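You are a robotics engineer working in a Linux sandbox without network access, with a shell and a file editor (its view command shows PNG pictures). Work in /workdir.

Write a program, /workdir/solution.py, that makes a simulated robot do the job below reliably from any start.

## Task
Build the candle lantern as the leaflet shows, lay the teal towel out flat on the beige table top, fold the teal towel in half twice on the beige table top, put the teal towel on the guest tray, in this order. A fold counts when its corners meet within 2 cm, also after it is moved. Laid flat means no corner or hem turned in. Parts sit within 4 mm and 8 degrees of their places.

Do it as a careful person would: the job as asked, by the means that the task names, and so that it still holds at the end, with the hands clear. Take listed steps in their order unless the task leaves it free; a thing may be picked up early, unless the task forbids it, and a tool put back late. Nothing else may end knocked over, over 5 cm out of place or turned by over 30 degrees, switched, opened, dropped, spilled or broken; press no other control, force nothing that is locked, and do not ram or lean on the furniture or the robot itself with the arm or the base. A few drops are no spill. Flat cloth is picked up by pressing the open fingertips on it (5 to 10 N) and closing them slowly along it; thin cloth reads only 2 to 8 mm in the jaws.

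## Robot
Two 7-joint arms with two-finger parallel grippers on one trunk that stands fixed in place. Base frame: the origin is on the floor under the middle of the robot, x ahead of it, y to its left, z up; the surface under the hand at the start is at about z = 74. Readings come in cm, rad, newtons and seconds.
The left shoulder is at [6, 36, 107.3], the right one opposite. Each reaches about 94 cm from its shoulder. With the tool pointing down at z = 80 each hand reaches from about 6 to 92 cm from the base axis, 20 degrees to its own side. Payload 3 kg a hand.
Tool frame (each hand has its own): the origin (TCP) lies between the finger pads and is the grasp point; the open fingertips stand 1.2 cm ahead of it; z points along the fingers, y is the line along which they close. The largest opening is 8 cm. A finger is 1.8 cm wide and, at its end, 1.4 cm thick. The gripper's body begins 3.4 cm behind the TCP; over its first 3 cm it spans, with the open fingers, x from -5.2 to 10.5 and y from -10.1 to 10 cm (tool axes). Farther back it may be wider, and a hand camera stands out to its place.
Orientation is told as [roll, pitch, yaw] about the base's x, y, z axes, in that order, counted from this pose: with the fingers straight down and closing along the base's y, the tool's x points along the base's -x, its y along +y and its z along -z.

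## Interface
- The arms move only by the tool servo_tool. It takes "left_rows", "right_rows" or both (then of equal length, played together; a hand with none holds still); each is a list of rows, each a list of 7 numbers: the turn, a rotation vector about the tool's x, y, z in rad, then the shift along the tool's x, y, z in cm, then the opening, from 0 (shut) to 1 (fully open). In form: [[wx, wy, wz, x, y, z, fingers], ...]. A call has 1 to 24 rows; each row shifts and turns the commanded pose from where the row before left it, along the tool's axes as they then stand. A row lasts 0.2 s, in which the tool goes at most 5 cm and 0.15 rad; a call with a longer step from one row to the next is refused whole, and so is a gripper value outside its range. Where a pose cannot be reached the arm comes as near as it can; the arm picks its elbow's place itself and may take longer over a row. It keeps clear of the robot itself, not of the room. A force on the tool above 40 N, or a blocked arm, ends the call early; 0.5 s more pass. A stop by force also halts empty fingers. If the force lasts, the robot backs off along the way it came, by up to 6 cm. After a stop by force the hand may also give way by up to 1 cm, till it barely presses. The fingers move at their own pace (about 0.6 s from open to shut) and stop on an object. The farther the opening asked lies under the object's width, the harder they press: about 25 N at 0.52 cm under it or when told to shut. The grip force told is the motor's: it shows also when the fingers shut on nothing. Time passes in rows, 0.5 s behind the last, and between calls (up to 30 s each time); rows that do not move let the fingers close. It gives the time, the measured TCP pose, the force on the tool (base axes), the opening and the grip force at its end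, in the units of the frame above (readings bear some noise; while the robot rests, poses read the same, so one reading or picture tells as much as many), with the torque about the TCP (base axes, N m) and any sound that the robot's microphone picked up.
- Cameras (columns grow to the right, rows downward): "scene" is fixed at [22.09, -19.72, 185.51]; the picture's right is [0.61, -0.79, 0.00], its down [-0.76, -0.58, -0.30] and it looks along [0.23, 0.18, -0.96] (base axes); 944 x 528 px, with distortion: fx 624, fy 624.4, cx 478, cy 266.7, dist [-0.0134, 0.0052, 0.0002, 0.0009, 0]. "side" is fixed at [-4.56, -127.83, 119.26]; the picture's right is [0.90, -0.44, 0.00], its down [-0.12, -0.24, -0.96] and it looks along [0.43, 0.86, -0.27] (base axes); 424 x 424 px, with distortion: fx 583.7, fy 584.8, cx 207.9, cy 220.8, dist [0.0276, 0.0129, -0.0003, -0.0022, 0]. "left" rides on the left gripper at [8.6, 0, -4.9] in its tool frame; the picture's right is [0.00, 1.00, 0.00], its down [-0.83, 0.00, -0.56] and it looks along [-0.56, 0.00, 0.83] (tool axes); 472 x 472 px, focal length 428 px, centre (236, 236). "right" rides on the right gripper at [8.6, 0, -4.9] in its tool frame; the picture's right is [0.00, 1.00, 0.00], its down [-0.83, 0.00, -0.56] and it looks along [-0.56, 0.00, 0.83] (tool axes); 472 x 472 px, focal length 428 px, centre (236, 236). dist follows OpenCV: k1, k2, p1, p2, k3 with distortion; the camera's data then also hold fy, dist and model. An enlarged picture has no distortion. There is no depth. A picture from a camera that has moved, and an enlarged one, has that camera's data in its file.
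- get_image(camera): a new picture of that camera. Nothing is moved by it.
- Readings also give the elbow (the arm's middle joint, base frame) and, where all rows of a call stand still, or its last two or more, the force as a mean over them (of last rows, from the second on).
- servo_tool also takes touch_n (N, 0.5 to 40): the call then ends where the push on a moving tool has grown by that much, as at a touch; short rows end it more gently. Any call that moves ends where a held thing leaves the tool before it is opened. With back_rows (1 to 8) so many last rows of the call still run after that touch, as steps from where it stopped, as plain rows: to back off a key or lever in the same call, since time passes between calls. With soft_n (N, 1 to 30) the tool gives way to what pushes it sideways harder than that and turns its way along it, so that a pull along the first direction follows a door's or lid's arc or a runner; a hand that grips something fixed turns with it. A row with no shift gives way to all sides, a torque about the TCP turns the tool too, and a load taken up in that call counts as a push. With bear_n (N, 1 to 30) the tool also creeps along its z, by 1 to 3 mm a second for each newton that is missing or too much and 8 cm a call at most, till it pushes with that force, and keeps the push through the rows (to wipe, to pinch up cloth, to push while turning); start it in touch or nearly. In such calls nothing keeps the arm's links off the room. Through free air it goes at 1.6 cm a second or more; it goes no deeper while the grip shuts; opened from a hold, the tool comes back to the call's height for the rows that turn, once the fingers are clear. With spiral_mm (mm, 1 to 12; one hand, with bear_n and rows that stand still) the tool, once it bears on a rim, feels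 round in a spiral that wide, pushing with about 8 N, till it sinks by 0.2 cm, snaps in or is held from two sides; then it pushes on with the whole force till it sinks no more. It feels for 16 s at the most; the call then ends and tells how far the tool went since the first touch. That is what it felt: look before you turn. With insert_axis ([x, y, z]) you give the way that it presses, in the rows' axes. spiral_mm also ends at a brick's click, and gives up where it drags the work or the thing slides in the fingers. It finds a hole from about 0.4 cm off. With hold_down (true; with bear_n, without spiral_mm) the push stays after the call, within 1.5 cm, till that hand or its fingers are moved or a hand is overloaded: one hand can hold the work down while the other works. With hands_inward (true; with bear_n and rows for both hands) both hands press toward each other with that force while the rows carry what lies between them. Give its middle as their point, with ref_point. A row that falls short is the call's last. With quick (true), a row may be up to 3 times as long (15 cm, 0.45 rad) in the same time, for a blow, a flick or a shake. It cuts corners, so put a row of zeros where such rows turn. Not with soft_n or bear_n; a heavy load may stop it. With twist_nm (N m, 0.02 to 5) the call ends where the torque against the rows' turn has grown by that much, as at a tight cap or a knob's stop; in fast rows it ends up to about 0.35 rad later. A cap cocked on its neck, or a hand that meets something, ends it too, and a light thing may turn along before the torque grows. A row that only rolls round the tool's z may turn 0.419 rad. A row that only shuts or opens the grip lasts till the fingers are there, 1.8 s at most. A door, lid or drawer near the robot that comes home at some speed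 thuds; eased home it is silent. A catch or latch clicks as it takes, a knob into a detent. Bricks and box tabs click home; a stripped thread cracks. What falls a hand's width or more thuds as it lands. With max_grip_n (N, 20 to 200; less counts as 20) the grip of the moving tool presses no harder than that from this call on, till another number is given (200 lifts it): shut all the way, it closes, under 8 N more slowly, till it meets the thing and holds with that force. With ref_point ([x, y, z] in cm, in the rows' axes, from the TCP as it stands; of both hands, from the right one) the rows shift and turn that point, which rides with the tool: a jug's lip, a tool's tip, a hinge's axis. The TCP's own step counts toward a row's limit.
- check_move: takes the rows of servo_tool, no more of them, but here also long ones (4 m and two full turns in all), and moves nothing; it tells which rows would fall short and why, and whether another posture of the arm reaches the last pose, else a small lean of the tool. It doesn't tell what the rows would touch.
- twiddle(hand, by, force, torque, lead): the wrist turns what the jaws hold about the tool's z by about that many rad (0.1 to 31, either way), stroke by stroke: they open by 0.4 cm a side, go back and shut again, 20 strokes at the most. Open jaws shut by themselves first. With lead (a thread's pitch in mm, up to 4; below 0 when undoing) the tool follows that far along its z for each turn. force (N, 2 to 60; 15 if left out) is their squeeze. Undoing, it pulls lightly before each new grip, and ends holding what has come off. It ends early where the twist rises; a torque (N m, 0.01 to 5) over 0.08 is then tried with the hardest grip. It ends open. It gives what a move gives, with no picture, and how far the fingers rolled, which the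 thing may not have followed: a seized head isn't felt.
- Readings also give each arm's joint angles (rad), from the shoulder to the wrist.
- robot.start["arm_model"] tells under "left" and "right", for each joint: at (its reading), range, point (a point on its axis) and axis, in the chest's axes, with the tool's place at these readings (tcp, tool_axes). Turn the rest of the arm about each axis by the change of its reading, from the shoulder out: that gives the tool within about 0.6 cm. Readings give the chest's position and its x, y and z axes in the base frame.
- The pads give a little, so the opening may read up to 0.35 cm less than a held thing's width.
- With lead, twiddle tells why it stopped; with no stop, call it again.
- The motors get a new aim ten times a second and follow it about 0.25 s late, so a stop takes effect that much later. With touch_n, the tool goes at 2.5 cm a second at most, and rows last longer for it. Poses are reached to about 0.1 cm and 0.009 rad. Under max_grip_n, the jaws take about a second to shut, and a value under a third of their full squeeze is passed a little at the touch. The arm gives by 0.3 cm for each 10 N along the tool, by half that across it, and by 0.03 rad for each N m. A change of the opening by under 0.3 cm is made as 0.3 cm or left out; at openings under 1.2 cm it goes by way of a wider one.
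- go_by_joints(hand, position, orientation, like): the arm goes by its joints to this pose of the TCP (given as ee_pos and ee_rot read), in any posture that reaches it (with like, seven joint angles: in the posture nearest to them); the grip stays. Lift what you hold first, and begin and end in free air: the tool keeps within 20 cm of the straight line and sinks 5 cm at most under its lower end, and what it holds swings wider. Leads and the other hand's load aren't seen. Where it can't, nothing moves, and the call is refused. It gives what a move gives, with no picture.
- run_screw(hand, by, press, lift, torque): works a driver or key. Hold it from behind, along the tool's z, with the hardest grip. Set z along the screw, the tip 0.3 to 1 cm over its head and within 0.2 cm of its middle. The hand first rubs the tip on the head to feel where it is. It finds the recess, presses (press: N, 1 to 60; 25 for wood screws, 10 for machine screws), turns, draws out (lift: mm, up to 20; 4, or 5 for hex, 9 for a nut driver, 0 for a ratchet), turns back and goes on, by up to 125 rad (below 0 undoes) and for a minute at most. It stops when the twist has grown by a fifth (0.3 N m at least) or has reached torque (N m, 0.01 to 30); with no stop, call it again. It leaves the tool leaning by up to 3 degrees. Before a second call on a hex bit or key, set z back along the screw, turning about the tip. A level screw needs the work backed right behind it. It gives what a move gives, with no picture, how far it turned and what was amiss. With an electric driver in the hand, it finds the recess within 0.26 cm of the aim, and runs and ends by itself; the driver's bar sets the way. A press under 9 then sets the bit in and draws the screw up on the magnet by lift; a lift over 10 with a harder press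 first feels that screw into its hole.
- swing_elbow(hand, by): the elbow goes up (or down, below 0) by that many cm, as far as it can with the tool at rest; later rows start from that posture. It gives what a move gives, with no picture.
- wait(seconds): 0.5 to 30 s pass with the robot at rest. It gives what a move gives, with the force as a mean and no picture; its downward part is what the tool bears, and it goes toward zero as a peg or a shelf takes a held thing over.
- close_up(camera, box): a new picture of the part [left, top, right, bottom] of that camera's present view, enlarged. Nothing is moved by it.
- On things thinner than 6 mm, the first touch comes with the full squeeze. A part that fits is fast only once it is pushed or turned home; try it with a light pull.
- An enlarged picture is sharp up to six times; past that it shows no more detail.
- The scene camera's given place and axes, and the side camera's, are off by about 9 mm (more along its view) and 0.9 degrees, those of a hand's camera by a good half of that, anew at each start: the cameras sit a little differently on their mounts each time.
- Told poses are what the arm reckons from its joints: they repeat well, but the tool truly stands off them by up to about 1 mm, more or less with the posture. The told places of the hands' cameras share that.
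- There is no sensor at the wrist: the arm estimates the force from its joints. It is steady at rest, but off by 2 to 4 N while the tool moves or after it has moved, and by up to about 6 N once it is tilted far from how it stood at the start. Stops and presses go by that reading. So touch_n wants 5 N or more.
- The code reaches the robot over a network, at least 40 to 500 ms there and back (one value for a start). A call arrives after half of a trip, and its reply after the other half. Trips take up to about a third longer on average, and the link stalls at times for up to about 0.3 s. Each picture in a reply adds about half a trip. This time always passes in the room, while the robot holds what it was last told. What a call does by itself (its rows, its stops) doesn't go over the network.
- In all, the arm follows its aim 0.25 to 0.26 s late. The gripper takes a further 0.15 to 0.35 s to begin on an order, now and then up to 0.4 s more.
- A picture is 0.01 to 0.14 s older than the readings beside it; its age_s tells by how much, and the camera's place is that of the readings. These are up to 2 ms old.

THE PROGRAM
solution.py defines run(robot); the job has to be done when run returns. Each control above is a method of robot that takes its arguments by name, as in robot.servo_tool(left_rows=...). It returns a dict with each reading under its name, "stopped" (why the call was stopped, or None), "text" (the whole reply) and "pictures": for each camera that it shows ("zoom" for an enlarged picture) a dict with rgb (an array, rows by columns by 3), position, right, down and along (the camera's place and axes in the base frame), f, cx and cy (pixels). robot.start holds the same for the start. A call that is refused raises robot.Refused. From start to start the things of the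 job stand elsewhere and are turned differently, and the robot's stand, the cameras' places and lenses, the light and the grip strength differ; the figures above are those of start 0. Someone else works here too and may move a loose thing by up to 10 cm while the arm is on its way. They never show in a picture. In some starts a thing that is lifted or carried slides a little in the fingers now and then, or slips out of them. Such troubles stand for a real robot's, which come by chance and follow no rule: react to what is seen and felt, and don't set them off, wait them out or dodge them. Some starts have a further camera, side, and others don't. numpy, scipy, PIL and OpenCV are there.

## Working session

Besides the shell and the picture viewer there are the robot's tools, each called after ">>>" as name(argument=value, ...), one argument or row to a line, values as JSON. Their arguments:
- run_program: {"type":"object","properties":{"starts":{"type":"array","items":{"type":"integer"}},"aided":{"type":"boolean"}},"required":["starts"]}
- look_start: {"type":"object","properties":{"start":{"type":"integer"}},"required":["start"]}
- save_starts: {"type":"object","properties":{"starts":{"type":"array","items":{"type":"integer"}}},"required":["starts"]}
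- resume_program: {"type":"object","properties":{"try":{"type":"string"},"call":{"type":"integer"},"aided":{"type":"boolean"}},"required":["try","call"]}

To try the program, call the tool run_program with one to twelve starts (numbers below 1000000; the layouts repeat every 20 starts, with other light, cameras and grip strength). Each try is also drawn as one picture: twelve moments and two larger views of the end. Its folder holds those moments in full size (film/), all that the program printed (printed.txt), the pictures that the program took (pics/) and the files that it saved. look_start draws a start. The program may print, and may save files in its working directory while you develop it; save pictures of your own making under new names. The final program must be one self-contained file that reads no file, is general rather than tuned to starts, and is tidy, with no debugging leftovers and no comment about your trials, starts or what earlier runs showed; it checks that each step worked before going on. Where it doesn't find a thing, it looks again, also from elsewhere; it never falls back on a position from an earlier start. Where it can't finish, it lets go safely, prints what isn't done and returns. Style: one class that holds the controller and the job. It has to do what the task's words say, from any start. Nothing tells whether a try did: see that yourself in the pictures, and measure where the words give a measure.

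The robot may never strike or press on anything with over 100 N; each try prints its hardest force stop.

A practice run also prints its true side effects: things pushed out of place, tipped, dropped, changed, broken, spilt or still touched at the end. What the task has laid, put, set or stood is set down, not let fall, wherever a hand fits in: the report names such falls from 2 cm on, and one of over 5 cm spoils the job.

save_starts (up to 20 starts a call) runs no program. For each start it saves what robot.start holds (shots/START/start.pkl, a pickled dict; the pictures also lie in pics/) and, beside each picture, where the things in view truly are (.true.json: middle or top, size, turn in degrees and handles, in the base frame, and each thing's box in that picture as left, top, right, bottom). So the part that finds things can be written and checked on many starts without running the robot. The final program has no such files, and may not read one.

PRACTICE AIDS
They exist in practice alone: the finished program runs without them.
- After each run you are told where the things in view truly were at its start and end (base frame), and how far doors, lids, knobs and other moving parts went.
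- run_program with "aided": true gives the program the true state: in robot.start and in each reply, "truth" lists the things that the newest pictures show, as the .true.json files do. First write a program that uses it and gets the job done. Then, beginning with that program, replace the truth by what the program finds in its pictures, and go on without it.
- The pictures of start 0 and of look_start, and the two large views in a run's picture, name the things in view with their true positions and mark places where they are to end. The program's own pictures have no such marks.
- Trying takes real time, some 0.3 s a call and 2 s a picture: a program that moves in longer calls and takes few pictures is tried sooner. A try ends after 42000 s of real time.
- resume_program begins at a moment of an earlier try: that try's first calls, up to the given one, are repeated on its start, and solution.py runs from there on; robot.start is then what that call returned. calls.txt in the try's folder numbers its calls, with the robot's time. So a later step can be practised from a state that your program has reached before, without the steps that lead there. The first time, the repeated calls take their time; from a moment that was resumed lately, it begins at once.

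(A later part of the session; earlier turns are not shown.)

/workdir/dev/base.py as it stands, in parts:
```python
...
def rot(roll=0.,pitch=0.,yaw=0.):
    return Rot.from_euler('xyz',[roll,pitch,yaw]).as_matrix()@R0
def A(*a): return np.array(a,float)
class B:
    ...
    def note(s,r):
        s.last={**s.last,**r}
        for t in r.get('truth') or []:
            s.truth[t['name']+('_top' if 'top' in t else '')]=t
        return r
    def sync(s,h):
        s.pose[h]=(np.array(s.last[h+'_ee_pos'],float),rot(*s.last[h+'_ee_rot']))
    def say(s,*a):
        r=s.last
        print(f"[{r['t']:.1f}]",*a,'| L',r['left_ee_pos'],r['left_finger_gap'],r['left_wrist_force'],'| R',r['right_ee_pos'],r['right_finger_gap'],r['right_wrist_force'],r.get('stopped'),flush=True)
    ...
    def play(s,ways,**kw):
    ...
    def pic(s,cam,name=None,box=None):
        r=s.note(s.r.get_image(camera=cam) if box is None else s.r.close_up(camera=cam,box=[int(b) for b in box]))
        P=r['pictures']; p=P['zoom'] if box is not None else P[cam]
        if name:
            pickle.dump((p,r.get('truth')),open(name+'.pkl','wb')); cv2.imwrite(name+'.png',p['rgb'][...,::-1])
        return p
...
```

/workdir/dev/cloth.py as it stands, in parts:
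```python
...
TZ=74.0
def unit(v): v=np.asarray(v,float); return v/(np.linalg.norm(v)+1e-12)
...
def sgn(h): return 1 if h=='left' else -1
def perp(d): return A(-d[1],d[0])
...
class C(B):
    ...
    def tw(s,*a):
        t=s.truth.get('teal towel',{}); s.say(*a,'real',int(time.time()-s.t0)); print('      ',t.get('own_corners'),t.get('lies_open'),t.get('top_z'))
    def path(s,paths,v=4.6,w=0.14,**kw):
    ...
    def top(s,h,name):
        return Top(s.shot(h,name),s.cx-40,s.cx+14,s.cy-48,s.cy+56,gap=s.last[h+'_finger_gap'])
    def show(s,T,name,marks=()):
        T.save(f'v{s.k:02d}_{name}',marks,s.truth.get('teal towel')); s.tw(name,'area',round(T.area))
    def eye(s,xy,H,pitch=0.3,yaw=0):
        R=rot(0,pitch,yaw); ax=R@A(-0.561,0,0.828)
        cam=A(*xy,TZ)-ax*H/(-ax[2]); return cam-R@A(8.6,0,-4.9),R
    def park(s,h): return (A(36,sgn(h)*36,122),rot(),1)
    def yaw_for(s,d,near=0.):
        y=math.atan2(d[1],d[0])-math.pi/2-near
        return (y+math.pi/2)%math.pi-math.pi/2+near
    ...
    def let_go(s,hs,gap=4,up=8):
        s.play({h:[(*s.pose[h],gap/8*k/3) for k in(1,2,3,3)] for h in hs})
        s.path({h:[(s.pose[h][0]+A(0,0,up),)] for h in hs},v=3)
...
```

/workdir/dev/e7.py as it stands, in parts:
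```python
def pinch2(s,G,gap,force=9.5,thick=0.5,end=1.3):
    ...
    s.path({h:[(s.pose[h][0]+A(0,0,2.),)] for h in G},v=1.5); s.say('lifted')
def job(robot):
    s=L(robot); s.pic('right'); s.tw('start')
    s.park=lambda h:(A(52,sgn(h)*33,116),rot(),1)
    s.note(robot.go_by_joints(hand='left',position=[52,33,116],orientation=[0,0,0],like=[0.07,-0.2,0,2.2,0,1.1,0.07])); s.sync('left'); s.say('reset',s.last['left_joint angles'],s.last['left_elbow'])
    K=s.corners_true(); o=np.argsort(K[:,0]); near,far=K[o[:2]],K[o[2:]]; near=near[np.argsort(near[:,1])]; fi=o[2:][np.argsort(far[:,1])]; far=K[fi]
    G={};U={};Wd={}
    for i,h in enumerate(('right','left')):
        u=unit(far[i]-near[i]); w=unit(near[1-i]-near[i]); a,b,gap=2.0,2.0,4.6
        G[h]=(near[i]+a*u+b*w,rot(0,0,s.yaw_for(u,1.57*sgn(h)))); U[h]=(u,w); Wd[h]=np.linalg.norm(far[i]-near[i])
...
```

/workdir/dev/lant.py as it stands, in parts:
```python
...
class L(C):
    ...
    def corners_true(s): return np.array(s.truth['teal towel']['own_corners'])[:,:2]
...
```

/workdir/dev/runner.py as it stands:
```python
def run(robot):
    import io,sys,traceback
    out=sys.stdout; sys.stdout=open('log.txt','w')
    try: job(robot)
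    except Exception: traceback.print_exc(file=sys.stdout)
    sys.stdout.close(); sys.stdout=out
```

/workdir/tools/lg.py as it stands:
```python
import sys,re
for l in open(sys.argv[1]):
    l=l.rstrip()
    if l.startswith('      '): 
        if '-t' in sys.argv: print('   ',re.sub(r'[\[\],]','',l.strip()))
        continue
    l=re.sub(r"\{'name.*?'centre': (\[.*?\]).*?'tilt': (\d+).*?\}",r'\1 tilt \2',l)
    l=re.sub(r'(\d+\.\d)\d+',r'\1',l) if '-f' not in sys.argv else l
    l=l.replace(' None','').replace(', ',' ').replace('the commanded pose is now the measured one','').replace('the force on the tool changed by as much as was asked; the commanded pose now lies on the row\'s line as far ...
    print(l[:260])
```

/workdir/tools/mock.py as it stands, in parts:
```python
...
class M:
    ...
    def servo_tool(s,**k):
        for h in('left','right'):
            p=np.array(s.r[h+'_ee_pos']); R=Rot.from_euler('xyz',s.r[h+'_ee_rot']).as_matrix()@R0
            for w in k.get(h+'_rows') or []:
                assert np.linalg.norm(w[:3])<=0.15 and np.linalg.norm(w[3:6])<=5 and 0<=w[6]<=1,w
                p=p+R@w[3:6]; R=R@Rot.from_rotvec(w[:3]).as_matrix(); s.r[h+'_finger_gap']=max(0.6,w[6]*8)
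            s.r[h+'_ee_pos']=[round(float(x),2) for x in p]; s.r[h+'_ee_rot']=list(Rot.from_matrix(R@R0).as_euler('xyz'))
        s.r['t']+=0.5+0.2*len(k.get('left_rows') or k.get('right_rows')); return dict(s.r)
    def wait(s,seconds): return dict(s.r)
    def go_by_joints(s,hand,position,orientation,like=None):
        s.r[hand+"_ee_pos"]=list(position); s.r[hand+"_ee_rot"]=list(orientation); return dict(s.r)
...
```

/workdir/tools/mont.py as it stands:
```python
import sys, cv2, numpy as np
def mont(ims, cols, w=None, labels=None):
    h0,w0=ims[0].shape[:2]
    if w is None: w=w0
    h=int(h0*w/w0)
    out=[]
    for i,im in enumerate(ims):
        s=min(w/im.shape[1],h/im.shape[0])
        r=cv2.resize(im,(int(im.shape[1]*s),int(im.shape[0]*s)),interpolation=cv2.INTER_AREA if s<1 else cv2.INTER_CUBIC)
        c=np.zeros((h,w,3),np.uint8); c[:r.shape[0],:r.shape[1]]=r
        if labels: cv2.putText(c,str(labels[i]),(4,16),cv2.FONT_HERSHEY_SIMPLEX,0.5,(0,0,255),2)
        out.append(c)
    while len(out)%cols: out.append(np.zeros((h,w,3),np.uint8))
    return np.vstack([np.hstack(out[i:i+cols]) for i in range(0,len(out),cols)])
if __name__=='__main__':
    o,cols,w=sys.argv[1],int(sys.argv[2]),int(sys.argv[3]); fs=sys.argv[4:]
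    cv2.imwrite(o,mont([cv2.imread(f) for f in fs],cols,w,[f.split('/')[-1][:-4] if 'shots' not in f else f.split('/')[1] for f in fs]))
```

```bash
cd /workdir/runs/011_start18; python ../../tools/lg.py log.txt -t; python ../../tools/mont.py ../../v/a.png 4 340 h1.png h2.png h3.png h4.png h5.png h6.png h7.png h8.png
```

```text
[246.5] start real 3 | L [50.3 32.1 110.0] 7.9 [-0.1 0.3 0.3] | R [48.9 -0.1 124.1] 7.9 [-0.4 -0.6 -1.5]
    67.6 22.5 74.3 38.3 22.3 74.3 38.6 -22.3 74.6 68.1 -22.0 74.5 1.0 74.8
[248.8] reset [0.0 -0.3 -0.0 2.1 -0.0 1.2 0.0] [4.2 36.1 139.9] | L [52.0 33.0 115.9] 7.9 [-1.0 -0.3 0.4] | R [48.9 -0.2 124.0] 7.9 [0.0 0.3 -0.6]
[252.0] over [-0.0 -0.2 0.4 2.7 0.2 0.6 1.8] [4.8 32.1 139.7] | L [40.2 20.1 92.1] 4.8 [0.0 1.0 2.1] | R [40.4 -20.2 91.9] 4.7 [-1.4 0.3 -1.1]
[255.8] touch | L [40.2 20.1 75.7] 4.5 [-0.1 0.6 3.1] | R [40.3 -20.1 75.7] 4.7 [-2.1 -0.4 3.1]
[264.4] pinched [6.9 25.9] | L [40.3 20.0 75.5] 0.4 [2.5 0.4 10.3] | R [40.6 -20.0 75.5] 0.4 [-0.8 -0.3 10.9]
[265.6] lifted | L [40.2 20.1 77.1] 0.4 [-0.3 0.1 0.7] | R [40.3 -20.1 77.1] 0.4 [-1.7 0.9 -1.8]
[268.2] mid real 161 | L [56.2 20.4 85.8] 0.4 [-0.7 -2.3 0.5] | R [56.3 -20.1 85.6] 0.4 [-1.8 1.6 0.0]
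    66.0 22.5 74.3 56.4 22.5 84.7 56.3 -21.6 86.0 66.1 -22.1 74.5 0.52 86.4
right 25.4 4.0 [ 61.6 -21.1  ]
left 25.7 3.5 [62.0 19.4]
[270.4] fold1 held real 184 | L [61.8 19.4 76.4] 0.4 [1.2 -1.9 3.4] | R [61.4 -21.2 76.3] 0.4 [-2.1 -0.2 1.3]
    66.7 22.2 74.3 62.1 21.5 75.3 61.3 -22.7 76.6 66.1 -22.1 74.5 0.5 77.4
[273.2] opened  real 210 | L [63.6 19.5 76.4] 3.9 [-1.7 0.0 4.5] | R [63.1 -21.2 76.4] 3.9 [-4.5 0.0 4.6]
    66.9 22.2 74.3 62.4 21.1 75.5 61.0 -23.0 78.0 66.0 -21.9 74.5 0.5 78.0
[275.1] released real 224 | L [63.6 19.5 84.3] 3.9 [-1.4 -0.3 1.0] | R [63.2 -21.1 84.2] 3.9 [-1.3 0.5 -0.1]
    66.9 22.2 74.3 69.6 20.4 75.6 65.6 -23.2 74.7 66.0 -21.9 74.4 0.53 76.1
[278.6] fold1 area 674 real 237 | L [52.1 33.1 115.6] 7.9 [-0.7 1.4 1.5] | R [54.2 0.2 120.5] 7.9 [-1.1 -1.1 0.1]
    66.9 22.2 74.3 69.6 20.4 75.6 65.6 -23.2 74.7 66.0 -21.9 74.4 0.53 76.1
[278.6] parked [0.3 -0.3 -0.2 2.1 -0.0 1.2 0.1] [4.7 38.9 139.8] | L [52.1 33.1 115.6] 7.9 [-0.7 1.4 1.5] | R [54.2 0.2 120.5] 7.9 [-1.1 -1.1 0.1]
strip [60.4  0.1] 15.9 46.0 [-0.0 -0.9  ] [ 0.9   -0.0]
[286.1] touch | L [63.0 20.6 75.9] 5.5 [-1.7 1.2 6.2] | R [52.0 -32.9 115.5] 7.9 [-2.9 -1.3 -1.3]
[295.3] pinched [9.3] | L [63.2 20.4 75.8] 0.7 [-0.4 -1.5 12.5] | R [51.9 -33.0 115.5] 7.9 [-3.0 -1.2 -1.2]
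[296.6] lifted | L [62.9 20.6 77.1] 0.5 [-0.1 -1.8 1.0] | R [52.0 -32.9 115.5] 7.9 [-2.4 -0.9 -0.9]
[296.6] pinch2 real 365 | L [62.9 20.6 77.1] 0.5 [-0.1 -1.8 1.0] | R [52.0 -32.9 115.5] 7.9 [-2.4 -0.9 -0.9]
    67.0 24.1 74.3 66.1 20.1 79.9 65.9 -21.1 74.7 66.4 -19.8 74.4 0.51 79.9
[300.8] mid2 real 406 | L [60.7 -7.0 89.5] 0.3 [-0.5 0.9 0.9] | R [52.0 -32.9 115.5] 7.9 [-2.8 0.1 -0.5]
    68.0 1.6 76.2 63.7 -11.1 88.5 65.9 -21.1 74.7 66.4 -19.8 74.4 0.33 90.1
40.6 5.3 [ 60.0 -14.5]
[303.2] held2 real 439 | L [59.9 -14.3 77.1] 0.3 [-0.4 1.0 3.9] | R [52.0 -32.9 115.5] 7.9 [-3.1 0.0 -0.6]
    67.6 -0.6 77.2 62.2 -17.8 77.0 65.7 -21.3 74.7 66.2 -20.0 74.4 0.3 79.8
[305.6] opened  real 466 | L [59.7 -16.8 77.1] 5.5 [-0.3 1.9 3.6] | R [52.0 -32.9 115.5] 7.9 [-3.0 0.0 -0.7]
    67.6 -1.2 77.1 62.3 -18.7 76.8 65.8 -21.8 74.7 66.4 -20.6 74.4 0.31 79.8
[313.0] fold2 area 404 real 495 | L [52.1 33.0 115.6] 7.9 [-0.3 -1.0 0.8] | R [57.4 -11.2 105.5] 7.9 [-1.6 -2.3 -0.6]
    67.6 -1.0 77.2 63.6 -19.5 75.6 65.8 -21.8 74.7 66.4 -20.6 74.4 0.31 79.9
packet [60.6 -6.9] 16.9 28.5 [0.0 0.9]
[318.1] touch | L [52.1 33.0 115.5] 7.9 [0.3 0.3 2.9] | R [61.0 -17.9 76.4] 7.9 [-0.9 -1.8 2.4]
[325.2] pinched [26.3] | L [52.1 33.0 115.6] 7.9 [-0.3 1.5 1.8] | R [61.2 -17.9 76.1] 0.8 [-0.1 -2.1 12.4]
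[326.4] lifted | L [52.1 33.0 115.5] 7.9 [-0.2 0.4 2.3] | R [60.9 -17.9 77.5] 0.8 [-2.4 0.1 -0.9]
[326.4] pinch3 real 614 | L [52.1 33.0 115.5] 7.9 [-0.2 0.4 2.3] | R [60.9 -17.9 77.5] 0.8 [-2.4 0.1 -0.9]
    67.7 -4.5 77.1 64.2 -18.7 78.4 64.0 -21.4 76.5 65.8 -22.8 74.4 0.28 79.9
[333.5] carried real 684 | L [52.1 33.0 115.5] 7.9 [-1.1 -1.1 2.3] | R [63.8 -49.8 98.5] 0.7 [-2.7 -1.0 -2.1]
    68.3 -52.7 77.7 63.7 -53.4 99.4 60.4 -52.8 97.2 55.6 -43.2 80.5 0.12 100.2
[337.3] down real 726 | L [52.1 33.0 115.5] 7.9 [-1.3 -1.7 2.0] | R [48.7 -50.0 77.8] 0.7 [-1.7 -0.5 1.6]
    66.1 -52.7 75.2 48.2 -53.5 78.9 45.2 -53.0 76.5 51.4 -51.8 74.8 0.22 81.0
[344.1] opened  real 821 | L [52.1 33.0 115.5] 7.9 [-1.8 -0.5 1.1] | R [45.6 -50.0 77.9] 7.0 [-0.9 0.0 -0.3]
    65.6 -54.1 74.9 45.2 -53.3 78.2 43.8 -54.7 74.9 51.7 -51.9 74.8 0.24 80.8
[349.1] tray area 332 real 855 | L [52.1 33.0 115.5] 7.9 [-0.7 -0.1 0.6] | R [55.0 -48.3 105.7] 7.9 [-2.9 -1.4 -1.8]
    65.6 -54.2 74.9 44.3 -53.0 76.6 43.8 -54.7 74.9 51.7 -52.0 74.9 0.25 81.0
```

View /workdir/v/a.png

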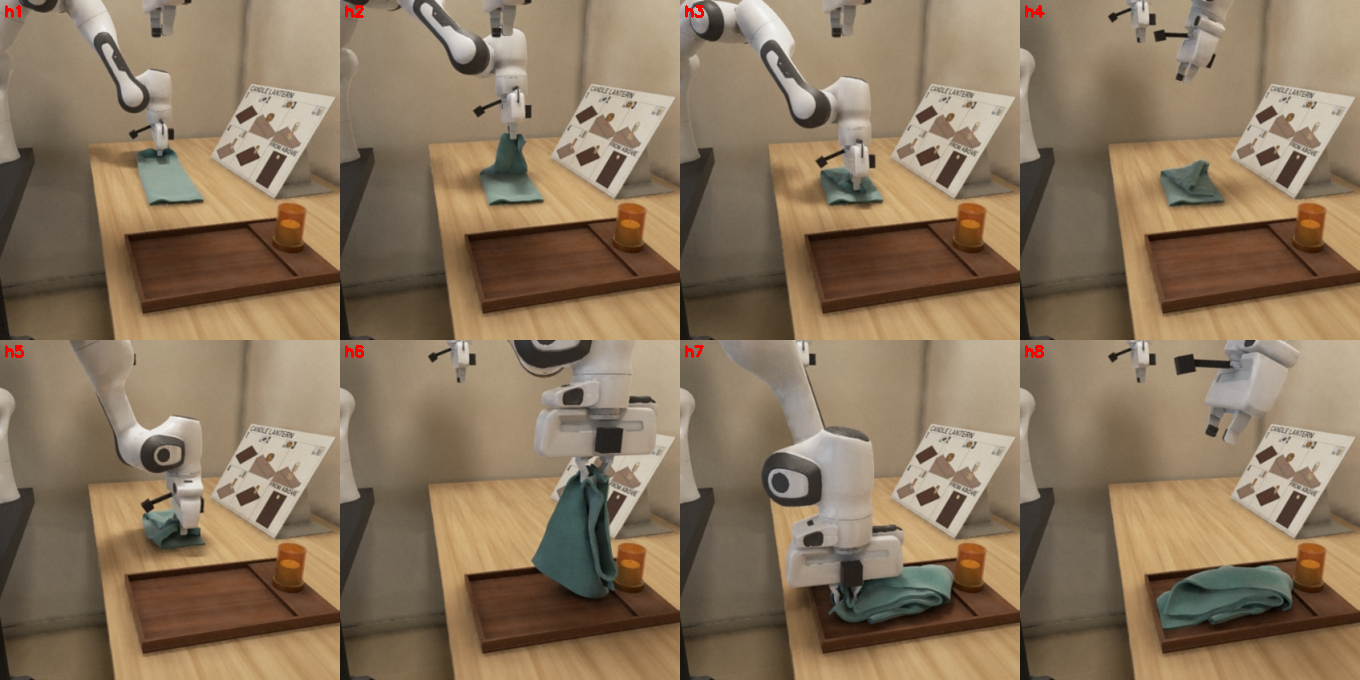

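```bash
cd /workdir; cat > tools/pk.py <<'E'
import sys,pickle,cv2,subprocess,os
os.makedirs('/tmp/pk',exist_ok=True); out=[]
for f in sys.argv[3:]:
    if f.endswith('.pkl'):
        n='/tmp/pk/'+f.split('/')[-2].replace('start','')+'_'+os.path.basename(f)[:-4]+'.png'; cv2.imwrite(n,pickle.load(open(f,'rb'))[0]['rgb'][...,::-1]); out.append(n)
    else: out.append(f)
subprocess.run(['python','/workdir/tools/mont.py','/workdir/v/a.png',sys.argv[1],sys.argv[2]]+out)
E
ls runs/011_start18/pics | grep png | tr '\n' ' '; R=runs/011_start18; python tools/pk.py 4 340 $R/p01_mid.pkl $R/p03_held.pkl $(ls $R/pics/*_left.png | sed -n 3p) $R/p04_rel.pkl $R/p05_fold1.pkl runs/010_start18/p03_held.pkl runs/010_start18/p04_rel.pkl runs/010_start18/p05_fold1.pkl $R/p06_pinch2.pkl runs/010_start18/p06_pinch2.pkl $R/p10_pinch3.pkl runs/010_start18/p09_fold2.pkl
```

```text
170_scene.png 171_right.png 180_left.png 181_right.png 183_left.png 185_left.png 187_left.png 190_right.png 197_side.png 198_left.png 200_side.png 201_left.png 203_side.png 204_left.png 206_left.png 211_right.png 212_side.png 218_side.png 219_right.png 223_side.png 225_side.png 227_left.png 230_right.png 231_side.png 
```

View /workdir/v/a.png

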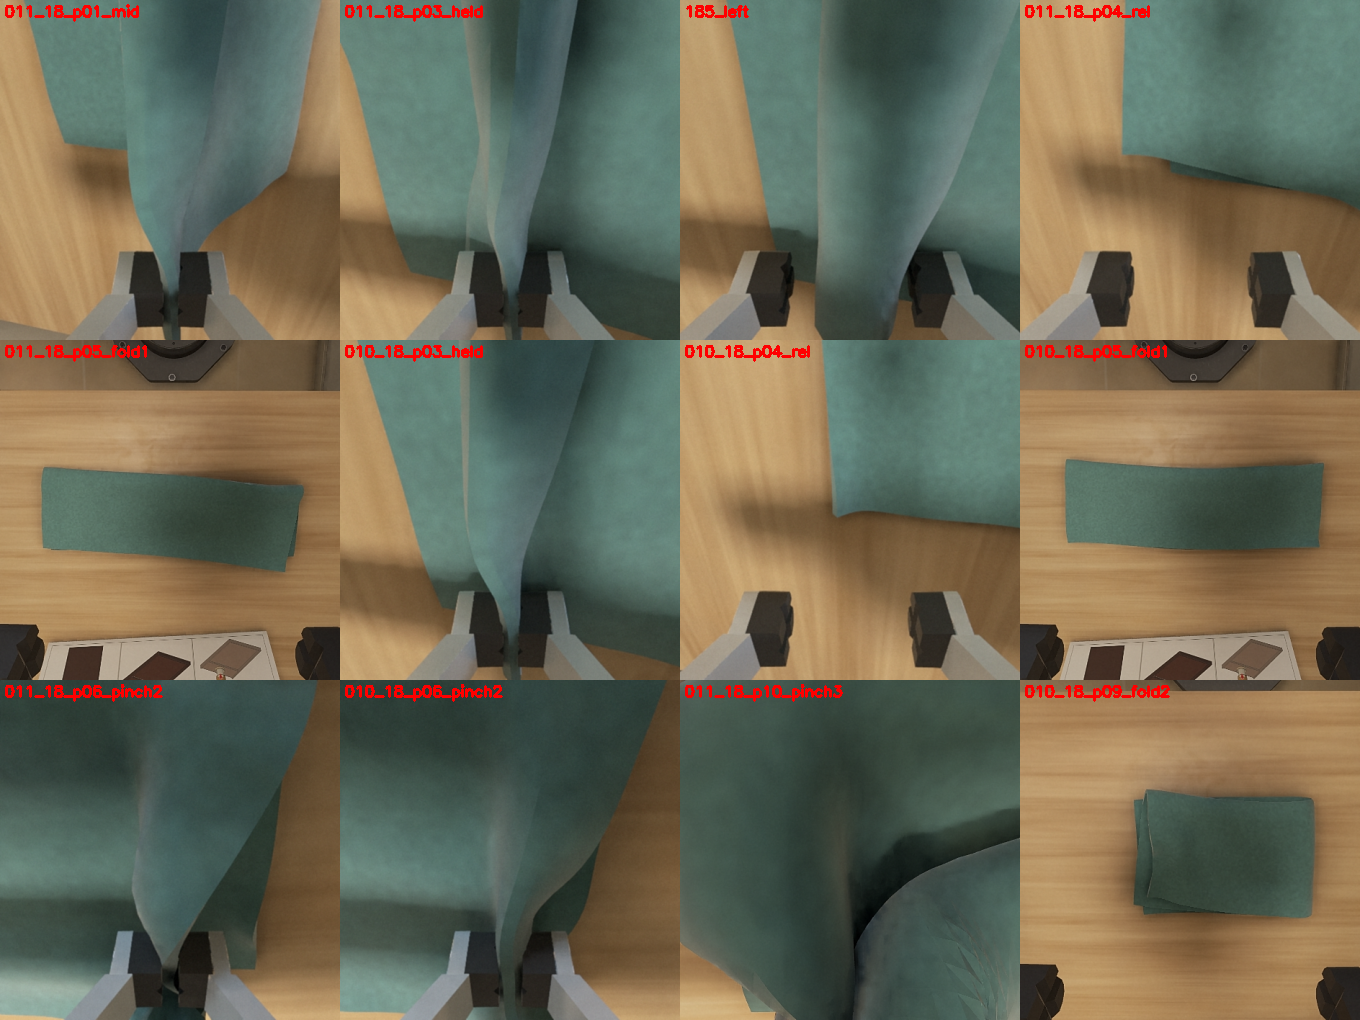

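```bash
cd /workdir
python - <<'E'
s=open('/workdir/dev/e7.py').read()
s=s[:s.index("def job(robot):")]+'''
def rect(T):
    (c0,c1),(w,l),ang=cv2.minAreaRect(T.pts.astype(np.float32)); c=A(c0,c1); u=A(math.cos(math.radians(ang)),math.sin(math.radians(ang)))
    if w>l: w,l=l,w
    else: u=perp(u)
    u*=np.sign(u[1]); print('rect',c,w,l,u); return c,w,l,u
def drape(s,E,e,H,zend,RR,tag):
    way=[(H*0.95+4,H+2.5),(H*0.95+2,H+0.3),(H*0.95-3,H-2),(H*0.45,H*0.62),(3,zend+2.2),(0,zend)]
    s.path({h:[(A(*(E[h]-e*way[0][0]),TZ+way[0][1]),RR[h])] for h in E},v=2.5); s.pic('side',tag+'a'); s.tw('hang')
    s.path({h:[(A(*(E[h]-e*b),TZ+z),) for b,z in way[1:4]] for h in E},v=2); s.pic('side',tag+'b'); s.tw('half')
    s.path({h:[(A(*(E[h]-e*b),TZ+z),) for b,z in way[4:]] for h in E},v=2); s.pic('side',tag+'c'); s.tw('down')
def job(robot):
    s=L(robot); s.pic('right'); s.tw('start')
    s.park=lambda h:(A(52,sgn(h)*33,116),rot(),1)
    s.note(robot.go_by_joints(hand='left',position=[52,33,116],orientation=[0,0,0],like=[0.07,-0.2,0,2.2,0,1.1,0.07])); s.sync('left')
    K=s.corners_true(); o=np.argsort(K[:,0]); near,far=K[o[:2]],K[o[2:]]; near=near[np.argsort(near[:,1])]; fi=o[2:][np.argsort(far[:,1])]; far=K[fi]
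    G={}
    for i,h in enumerate(('right','left')):
        u=unit(far[i]-near[i]); w=unit(near[1-i]-near[i])
        G[h]=((near[i]+far[i])/2+0.25*u+4*w,rot(0,0,s.yaw_for(u,1.57*sgn(h))))
    s.path({h:[(A(*G[h][0],TZ+18),G[h][1],0.8)] for h in G})
    pinch2(s,G,6); s.pic('left','g1'); s.tw('pinch1')
    s.path({h:[(A(*G[h][0],TZ+18),)] for h in G},v=2.5)
    drape(s,{h:G[h][0]+A(-8,0) for h in G},A(-1,0),14.5,2.6,{h:G[h][1] for h in G},'h1')
    s.let_go(G,4)
    s.path({'left':[s.park('left')],'right':[(*s.eye((52,0),55,0.4),1)]}); T=s.top('right','fold1'); s.show(T,'fold1')
    c,w,l,u=rect(T); v=-perp(u); xy=c+0.6*v-0.5*u; R=rot(0,0,s.yaw_for(u))
    s.path({'right':[(A(*xy,TZ+16),R,0.9)]})
    pinch2(s,{'right':(xy,R)},7,thick=1.1,end=2.0); s.pic('right','g2'); s.tw('pinch2')
    s.path({'right':[(A(*xy,TZ+25),)]},v=2.5)
    drape(s,{'right':xy+A(0,10)},A(0,1),22,3.2,{'right':rot()},'h2')
    s.let_go(['right'],5)
    s.path({'right':[(*s.eye(c,40,0.4),1)]}); T=s.top('right','fold2'); s.show(T,'fold2'); s.pic('side','h2d')
    c,w,l,u=rect(T); v=-perp(u); xy=c-u*(l/2-6.5)+1.0*v; R=rot(0,0,s.yaw_for(u))
    s.path({'right':[(A(*xy,TZ+16),R,1)]})
    pinch2(s,{'right':(xy,R)},8,force=11,thick=1.8,end=3); s.pic('right','g3'); s.tw('pinch3')
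    s.path({'right':[(A(*(xy+2*u),TZ+10),),(A(*(xy+3*u),TZ+21),)]},v=2.5)
    bay=A(s.cx-16.5,s.cy-34.5)
    drape(s,{'right':bay+A(-5.5,-1)},A(-1,0),17,4.4,{'right':rot(0,0,-math.pi/2)},'h3')
    s.let_go(['right'],8)
    s.path({'right':[(*s.eye(bay,40,0.4),1)]}); T=s.top('right','tray'); s.show(T,'tray'); s.pic('side','h3d')
'''
open('/workdir/dev/e9.py','w').write(s)
E
cat dev/base.py dev/cloth.py dev/lant.py dev/e9.py dev/runner.py > solution.py
python tools/mock.py 18; tail -2 /tmp/mock/log.txt | cut -c1-200
```

```text
[76.8] tray area 0 real 0 | L [51.99, 33.0, 116.0] 8.0 [0.0, 0.0, 0.0] | R [54.99, -48.5, 106.14] 8.0 [0.0, 0.0, 0.0] None
       [[61.0, -8.5, 74.3], [74.8, -5.3, 75.4], [67.1, -28.9, 74.3], [53.9, -10.4, 75.0]] 0.28 80.1
```

>>> resume_program(
  try="runs/006_start18",
  call=138,
  aided=true,
)

```text
start 18: the program ran to its end; ended at 343 s after 56 calls; force stops 0; side effects: none; picture: runs/012_start18/film.png
truly, at the start (base frame, cm): brass candle cup middle [45.7, 14.0, 75.1], turned 26.0 degrees; votive candle middle [77.5, 14.0, 76.7], turned 110.0 degrees; amber glass chimney middle [68.1, 30.9, 78.2], turned -30.0 degrees; teal towel middle [64.9, -14.2, 76.1], its own corners [[61.0, -8.5, 74.3], [74.8, -5.3, 75.4], [67.1, -28.9, 74.3], [53.9, -10.4, 75.0]], 28% lying open; beige table top top [73.4, -14.0, 74.0], turned -90.0 degrees; guest tray top [56.9, -48.5, 74.6], turned -90.0 degrees; guest tray middle [60.4, -48.5, 75.1], turned -90.0 degrees; leaflet middle [93.0, -2.0, 87.3], turned -86.0 degrees
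truly, at the end (base frame, cm): brass candle cup middle [74.0, -48.4, 75.7], turned 26.0 degrees; votive candle middle [74.0, -48.3, 77.7], turned 110.0 degrees; amber glass chimney middle [74.1, -48.4, 79.2], turned -29.0 degrees; teal towel middle [54.9, -49.1, 76.4], its own corners [[50.5, -56.1, 75.0], [50.0, -55.4, 74.9], [49.0, -55.0, 74.9], [45.8, -55.3, 76.5]], 22% lying open; beige table top top [73.4, -14.0, 74.0], turned -90.0 degrees; guest tray top [56.9, -48.5, 74.6], turned -90.0 degrees; guest tray middle [60.4, -48.5, 75.1], turned -90.0 degrees
```

```bash
cd /workdir; R=runs/012_start18; python tools/lg.py $R/log.txt -t | grep -v -e touch -e lifted | cut -c1-120; python tools/pk.py 4 340 $R/h1{a,b,c}.png $R/p01_fold1.pkl $R/h2{a,b,c}.png $R/p02_fold2.pkl $R/h3{a,b,c,d}.png
```

```text
[246.5] start real 2 | L [50.3 32.1 110.0] 7.9 [-0.1 0.3 0.3] | R [48.9 -0.1 124.1] 7.9 [-0.4 -0.6 -1.5]
    67.6 22.5 74.3 38.3 22.3 74.3 38.6 -22.3 74.6 68.1 -22.0 74.5 1.0 74.8
[261.2] pinched [26.6 26.1] | L [53.1 18.3 75.6] 0.4 [0.0 -0.1 9.2] | R [53.5 -18.0 75.6] 0.4 [0.8 -0.5 9.7]
[262.5] pinch1 real 54 | L [53.0 18.4 77.1] 0.4 [-0.6 -0.3 2.3] | R [53.2 -18.0 77.1] 0.4 [-1.3 -1.2 -1.3]
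    65.4 22.4 74.3 40.6 22.1 74.3 40.9 -22.3 74.7 65.8 -21.9 74.5 0.89 77.8
[266.4] hang real 81 | L [62.9 18.3 90.5] 0.4 [-0.9 0.4 2.0] | R [63.1 -18.1 90.4] 0.4 [-1.5 0.4 -0.4]
    62.9 22.1 76.3 61.3 22.1 76.4 60.8 -22.5 76.6 63.2 -22.0 76.0 0.12 90.9
[268.8] half real 97 | L [51.6 18.3 82.5] 0.4 [-1.1 0.3 1.8] | R [51.9 -18.2 82.4] 0.4 [-1.6 -1.4 -0.3]
    60.9 22.0 74.8 60.1 22.1 74.3 57.0 -22.2 74.3 61.7 -21.5 74.3 0.36 82.9
[270.8] down real 111 | L [45.1 18.4 76.2] 0.4 [1.7 0.2 4.2] | R [45.3 -18.2 76.2] 0.4 [-0.9 -0.7 2.1]
    58.3 22.1 74.9 57.7 22.1 74.3 53.8 -22.2 74.3 58.2 -21.7 74.3 0.48 76.7
[278.3] fold1 area 660 real 136 | L [51.9 32.8 115.7] 7.9 [-0.9 -0.1 0.2] | R [47.0 -0.0 120.6] 7.9 [-0.8 -2.0 -0.7]
    59.7 21.4 74.9 59.1 21.5 74.3 55.2 -21.8 74.3 59.8 -21.0 74.3 0.5 76.9
rect [52.1  0.3 ] 15.3 45.6 [0.0 0.9]
[289.4] pinched [23.9] | L [51.9 32.8 115.6] 7.9 [-1.0 1.0 2.8] | R [52.6 -0.1 75.9] 1.2 [-1.1 1.1 6.6]
[290.6] pinch2 real 187 | L [51.9 32.8 115.6] 7.9 [-1.2 0.0 2.2] | R [52.6 -0.1 77.5] 1.2 [-1.7 -0.6 -0.8]
    59.6 19.8 74.9 59.0 19.8 74.3 55.3 -19.6 74.3 59.8 -18.6 74.3 0.45 78.8
[295.4] hang real 215 | L [51.9 32.8 115.6] 7.9 [-1.5 2.0 2.7] | R [52.7 -15.0 98.1] 1.2 [-1.6 -0.5 -1.4]
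    58.5 -10.5 76.5 58.3 -12.2 75.9 56.9 -13.2 75.8 58.6 -15.1 77.8 0.08 98.7
[298.4] half real 231 | L [51.9 32.8 115.6] 7.9 [0.1 -0.7 1.5] | R [52.6 -0.0 87.3] 1.2 [-1.8 -1.7 -0.9]
    59.6 -10.9 74.3 58.3 -12.3 74.5 57.6 -14.0 74.3 58.8 -13.8 75.4 0.18 87.8
[301.1] down real 248 | L [51.9 32.8 115.6] 7.9 [-0.8 -0.3 1.8] | R [52.6 9.8 76.9] 1.2 [-1.7 -3.0 3.2]
    59.6 -8.5 74.3 58.3 -9.9 74.6 57.8 -11.2 74.7 58.9 -9.5 76.2 0.25 78.2
[308.3] fold2 area 357 real 283 | L [51.9 32.8 115.6] 7.9 [-1.5 -1.5 1.9] | R [50.2 0.4 105.8] 7.9 [-0.7 -2.6 -0.4]
    59.6 -8.5 74.3 58.3 -9.9 74.5 57.8 -11.2 74.6 58.9 -9.6 76.2 0.27 78.2
rect [52.2  0.7] 15.5 23.8 [0.0 0.9 ]
[321.3] pinched [24.3] | L [51.9 32.8 115.6] 7.9 [-0.9 0.1 1.3] | R [53.1 -4.5 76.8] 2.0 [-3.5 1.1 12.1]
[322.6] pinch3 real 400 | L [51.9 32.8 115.6] 7.9 [-0.1 0.0 2.0] | R [53.0 -4.7 78.3] 1.9 [-2.9 -0.4 -1.1]
    59.5 -5.7 75.3 58.7 -6.4 74.8 58.4 -6.9 74.6 58.4 -7.9 77.2 0.19 80.7
[330.0] hang real 504 | L [51.9 32.8 115.6] 7.9 [-0.4 -1.1 1.0] | R [71.4 -49.5 93.2] 1.7 [-1.9 0.1 -1.1]
    71.0 -55.7 89.4 70.2 -55.2 89.5 69.7 -54.9 89.5 68.5 -54.7 92.2 0.08 95.5
[332.6] half real 535 | L [51.9 32.8 115.6] 7.9 [-0.2 -0.9 1.7] | R [58.9 -49.6 84.3] 1.7 [-2.3 -0.9 -0.2]
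    58.4 -55.7 80.6 57.6 -55.2 80.7 57.0 -54.9 80.7 56.0 -54.8 83.4 0.16 86.7
[334.6] down real 557 | L [51.9 32.8 115.6] 7.9 [-0.1 -0.9 1.7] | R [51.4 -49.6 78.4] 1.7 [0.3 0.3 4.1]
    51.0 -56.0 74.9 50.6 -55.4 74.9 49.6 -55.1 74.9 48.4 -54.8 77.3 0.19 80.9
[342.8] tray area 317 real 604 | L [51.9 32.8 115.6] 7.9 [0.5 -0.4 1.5] | R [55.0 -48.4 105.8] 7.9 [-2.4 -2.0 -0.6]
    50.5 -56.1 75.0 50.0 -55.4 74.9 49.0 -55.0 74.9 45.8 -55.3 76.5 0.22 80.3
```

View /workdir/v/a.png

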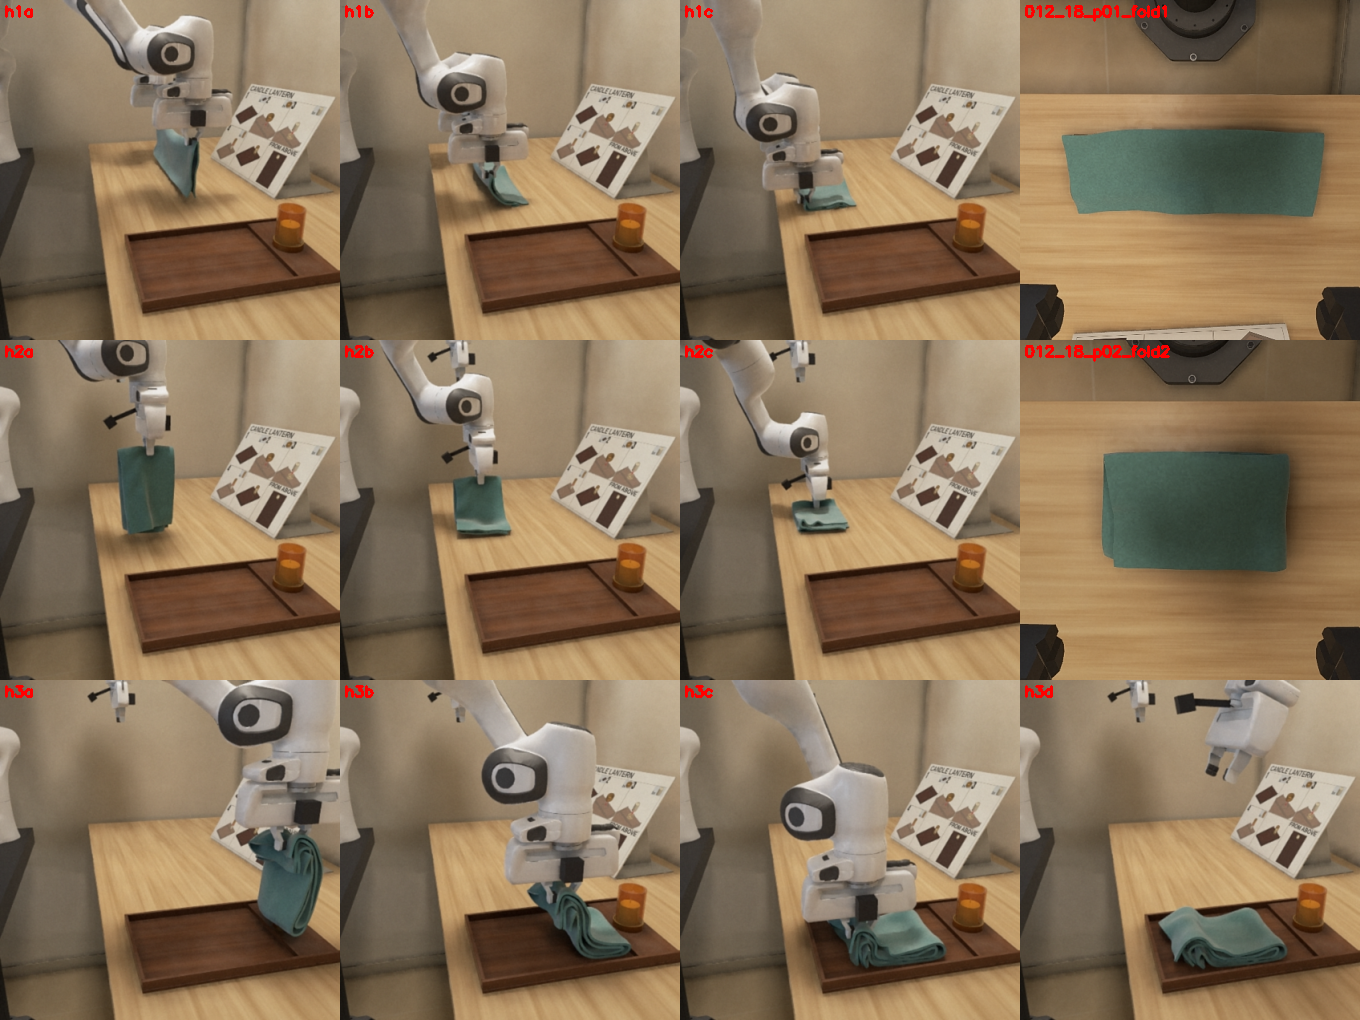

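```bash
cd /workdir
python - <<'E'
s=open('/workdir/dev/e9.py').read()
s=s[:s.index("def drape(")]+'''
def look(s,tag): s.pic('side',tag); print(tag,s.last['right_ee_pos'],s.truth['teal towel']['own_corners'])
def drape(s,E,e,H,zend,RR,tag,var):
    run={0:H+3,1:H+9,2:H+9,3:H+5,4:H+5}[var]
    s.path({h:[(s.pose[h][0]*A(1,1,0)+A(0,0,TZ+6)-A(*e,0)*2,),(A(*(E[h]-e*run*0.6),TZ+H+1),),(A(*(E[h]-e*run),TZ+H+1.2),RR[h])] for h in E},v=3)
    look(s,tag+'a'); s.note(s.r.wait(seconds=1.5)); look(s,tag+'b')
    way={0:[(run-2,H+0.3),(run-7,H-2),(H*0.45,H*0.62),(3,zend+2.2),(0,zend)],
         1:[(run-2,H+0.3),(run-11,H-2),(H*0.45,H*0.62),(3,zend+2.2),(0,zend)],
         2:[(run-3,H+0.3),(run-11,H-2.5),(H*0.45,H*0.6),(3,zend+2.2),(0,zend)],
         3:[(run-3,H),(run-8,H-3),(H*0.4,H*0.55),(3,zend+2.2),(0,zend)],4:None}[var]
    if var<4: s.path({h:[(A(*(E[h]-e*b),TZ+z),) for b,z in way] for h in E},v=[2,2,4.8,4.8][var])
    else:
        way=[(run-8,H-2.5),(run*0.25,H*0.45),(1.5,zend+1.5),(0,zend)]
        s.play({h:[(A(*(E[h]-e*b),TZ+z),RR[h],0) for b,z in way] for h in E},quick=True)
    look(s,tag+'c')
def job(robot):
    s=L(robot); s.pic('right'); s.tw('start')
    s.park=lambda h:(A(52,sgn(h)*33,116),rot(),1)
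    s.note(robot.go_by_joints(hand='left',position=[52,33,116],orientation=[0,0,0],like=[0.07,-0.2,0,2.2,0,1.1,0.07])); s.sync('left')
    K=s.corners_true(); o=np.argsort(K[:,0]); near,far=K[o[:2]],K[o[2:]]; near=near[np.argsort(near[:,1])]; fi=o[2:][np.argsort(far[:,1])]; far=K[fi]
    G={}
    for i,h in enumerate(('right','left')):
        u=unit(far[i]-near[i]); w=unit(near[1-i]-near[i])
        G[h]=((near[i]+far[i])/2+0.45*u+4*w,rot(0,0,s.yaw_for(u,1.57*sgn(h))))
    s.path({h:[(A(*G[h][0],TZ+18),G[h][1],0.8)] for h in G})
    pinch2(s,G,6); s.path({h:[(A(*G[h][0],TZ+16),)] for h in G},v=2.5)
    for var in (0,1,2,4,3):
        if var==0: s.path({h:[(A(*G[h][0],TZ+16),)] for h in G},v=2.5); z0=1
        drape(s,{h:G[h][0]+A(-8,0) for h in G},A(-1,0),14.6,2.6,{h:G[h][1] for h in G},f'h1{var}',var) if var else None
    s.let_go(G,4)
    s.path({'left':[s.park('left')],'right':[(*s.eye((52,0),55,0.4),1)]}); T=s.top('right','fold1'); s.show(T,'fold1')
    c,w,l,u=rect(T); v=-perp(u); xy=c+0.6*v-1.0*u; R=rot(0,0,s.yaw_for(u))
    s.path({'right':[(A(*xy,TZ+16),R,0.9)]})
    pinch2(s,{'right':(xy,R)},7,thick=1.1,end=2.0)
    s.path({'right':[(A(*xy,TZ+25),)]},v=2.5)
    for var in (1,4,2): drape(s,{'right':xy+A(0,10)},A(0,1),22.4,3.2,{'right':rot()},f'h2{var}',var)
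    s.let_go(['right'],5)
    s.path({'right':[(*s.eye(c,40,0.4),1)]}); T=s.top('right','fold2'); s.show(T,'fold2'); s.pic('side','h2d')
    c,w,l,u=rect(T); v=-perp(u); xy=c-u*1.5; R=rot(0,0,s.yaw_for(v,-1.57))
    s.path({'right':[(A(*xy,TZ+16),R,1)]})
    pinch2(s,{'right':(xy,R)},8,force=11,thick=1.8,end=3); look(s,'h3a')
    bay=A(s.cx-16.5+1.5,s.cy-34.5)
    s.path({'right':[(A(*xy,TZ+12),),(A(*bay,TZ+12),rot())]},v=2.5); look(s,'h3b')
    s.path({'right':[(A(*bay,TZ+6),)]},v=2); s.path({'right':[(A(*bay,TZ+3.4),)]},v=0.5,touch_n=7); look(s,'h3c'); s.say('down')
    s.play({'right':[(*s.pose['right'],g/8) for g in [0,0]+list(np.linspace(2.4,8,10))+[8]]},bear_n=6); look(s,'h3d'); s.say('opened')
    s.path({'right':[(s.pose['right'][0]+A(0,0,8),)]},v=2)
    s.path({'right':[(*s.eye(bay,40,0.4),1)]}); T=s.top('right','tray'); s.show(T,'tray'); s.pic('side','h3e')
'''
s=s.replace("""    s.path({h:[(s.pose[h][0]*A(1,1,0)+A(0,0,TZ+6)-A(*e,0)*2,),(A(*(E[h]-e*run*0.6),TZ+H+1),),""","""    s.path({h:[(s.pose[h][0]+A(0,0,4)-A(*e,0)*2,),(A(*(E[h]-e*run*0.6),TZ+H+2),),""")
open('/workdir/dev/e10.py','w').write(s)
E
cat dev/base.py dev/cloth.py dev/lant.py dev/e10.py dev/runner.py > solution.py
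sed -i 's/assert np.linalg.norm(w\[:3\])<=0.15 and np.linalg.norm(w\[3:6\])<=5 and/q=3 if k.get("quick") else 1; assert np.linalg.norm(w[:3])<=0.15*q and np.linalg.norm(w[3:6])<=5*q and/' tools/mock.py
python tools/mock.py 18; tail -2 /tmp/mock/log.txt | cut -c1-200
```

```text
                                         ^^^^^^^^^^^^^^^^^^^^^^^^^^^^^^^^^^^^^^^^^^^^^^^^^^^^^^^^^^^^^^^^^^^^^^^^^^^^
AssertionError: [0.0, 0.0, 0.0, 0.0, 12.549999999999999, 9.820000000000007, 0.0]
```

>>> resume_program(
  try="runs/006_start18",
  call=138,
  aided=true,
)

```text
start 18: the program ran to its end; ended at 340 s after 55 calls; force stops 0; side effects: gt towel is still touched; picture: runs/013_start18/film.png
truly, at the start (base frame, cm): brass candle cup middle [45.7, 14.0, 75.1], turned 26.0 degrees; votive candle middle [77.5, 14.0, 76.7], turned 110.0 degrees; amber glass chimney middle [68.1, 30.9, 78.2], turned -30.0 degrees; teal towel middle [64.9, -14.2, 76.1], its own corners [[61.0, -8.5, 74.3], [74.8, -5.3, 75.4], [67.1, -28.9, 74.3], [53.9, -10.4, 75.0]], 28% lying open; beige table top top [73.4, -14.0, 74.0], turned -90.0 degrees; guest tray top [56.9, -48.5, 74.6], turned -90.0 degrees; guest tray middle [60.4, -48.5, 75.1], turned -90.0 degrees; leaflet middle [93.0, -2.0, 87.3], turned -86.0 degrees
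truly, at the end (base frame, cm): brass candle cup middle [74.0, -48.4, 75.7], turned 26.0 degrees; votive candle middle [74.0, -48.3, 77.7], turned 110.0 degrees; amber glass chimney middle [74.0, -48.3, 79.2], turned -30.0 degrees; teal towel middle [52.3, -17.9, 86.1], its own corners [[59.0, -14.6, 75.3], [58.6, -17.8, 74.6], [58.2, -18.6, 74.5], [58.4, -19.8, 76.8]], 8% lying open; beige table top top [73.4, -14.0, 74.0], turned -90.0 degrees; guest tray top [56.9, -48.5, 74.6], turned -90.0 degrees; guest tray middle [60.4, -48.5, 75.1], turned -90.0 degrees
```

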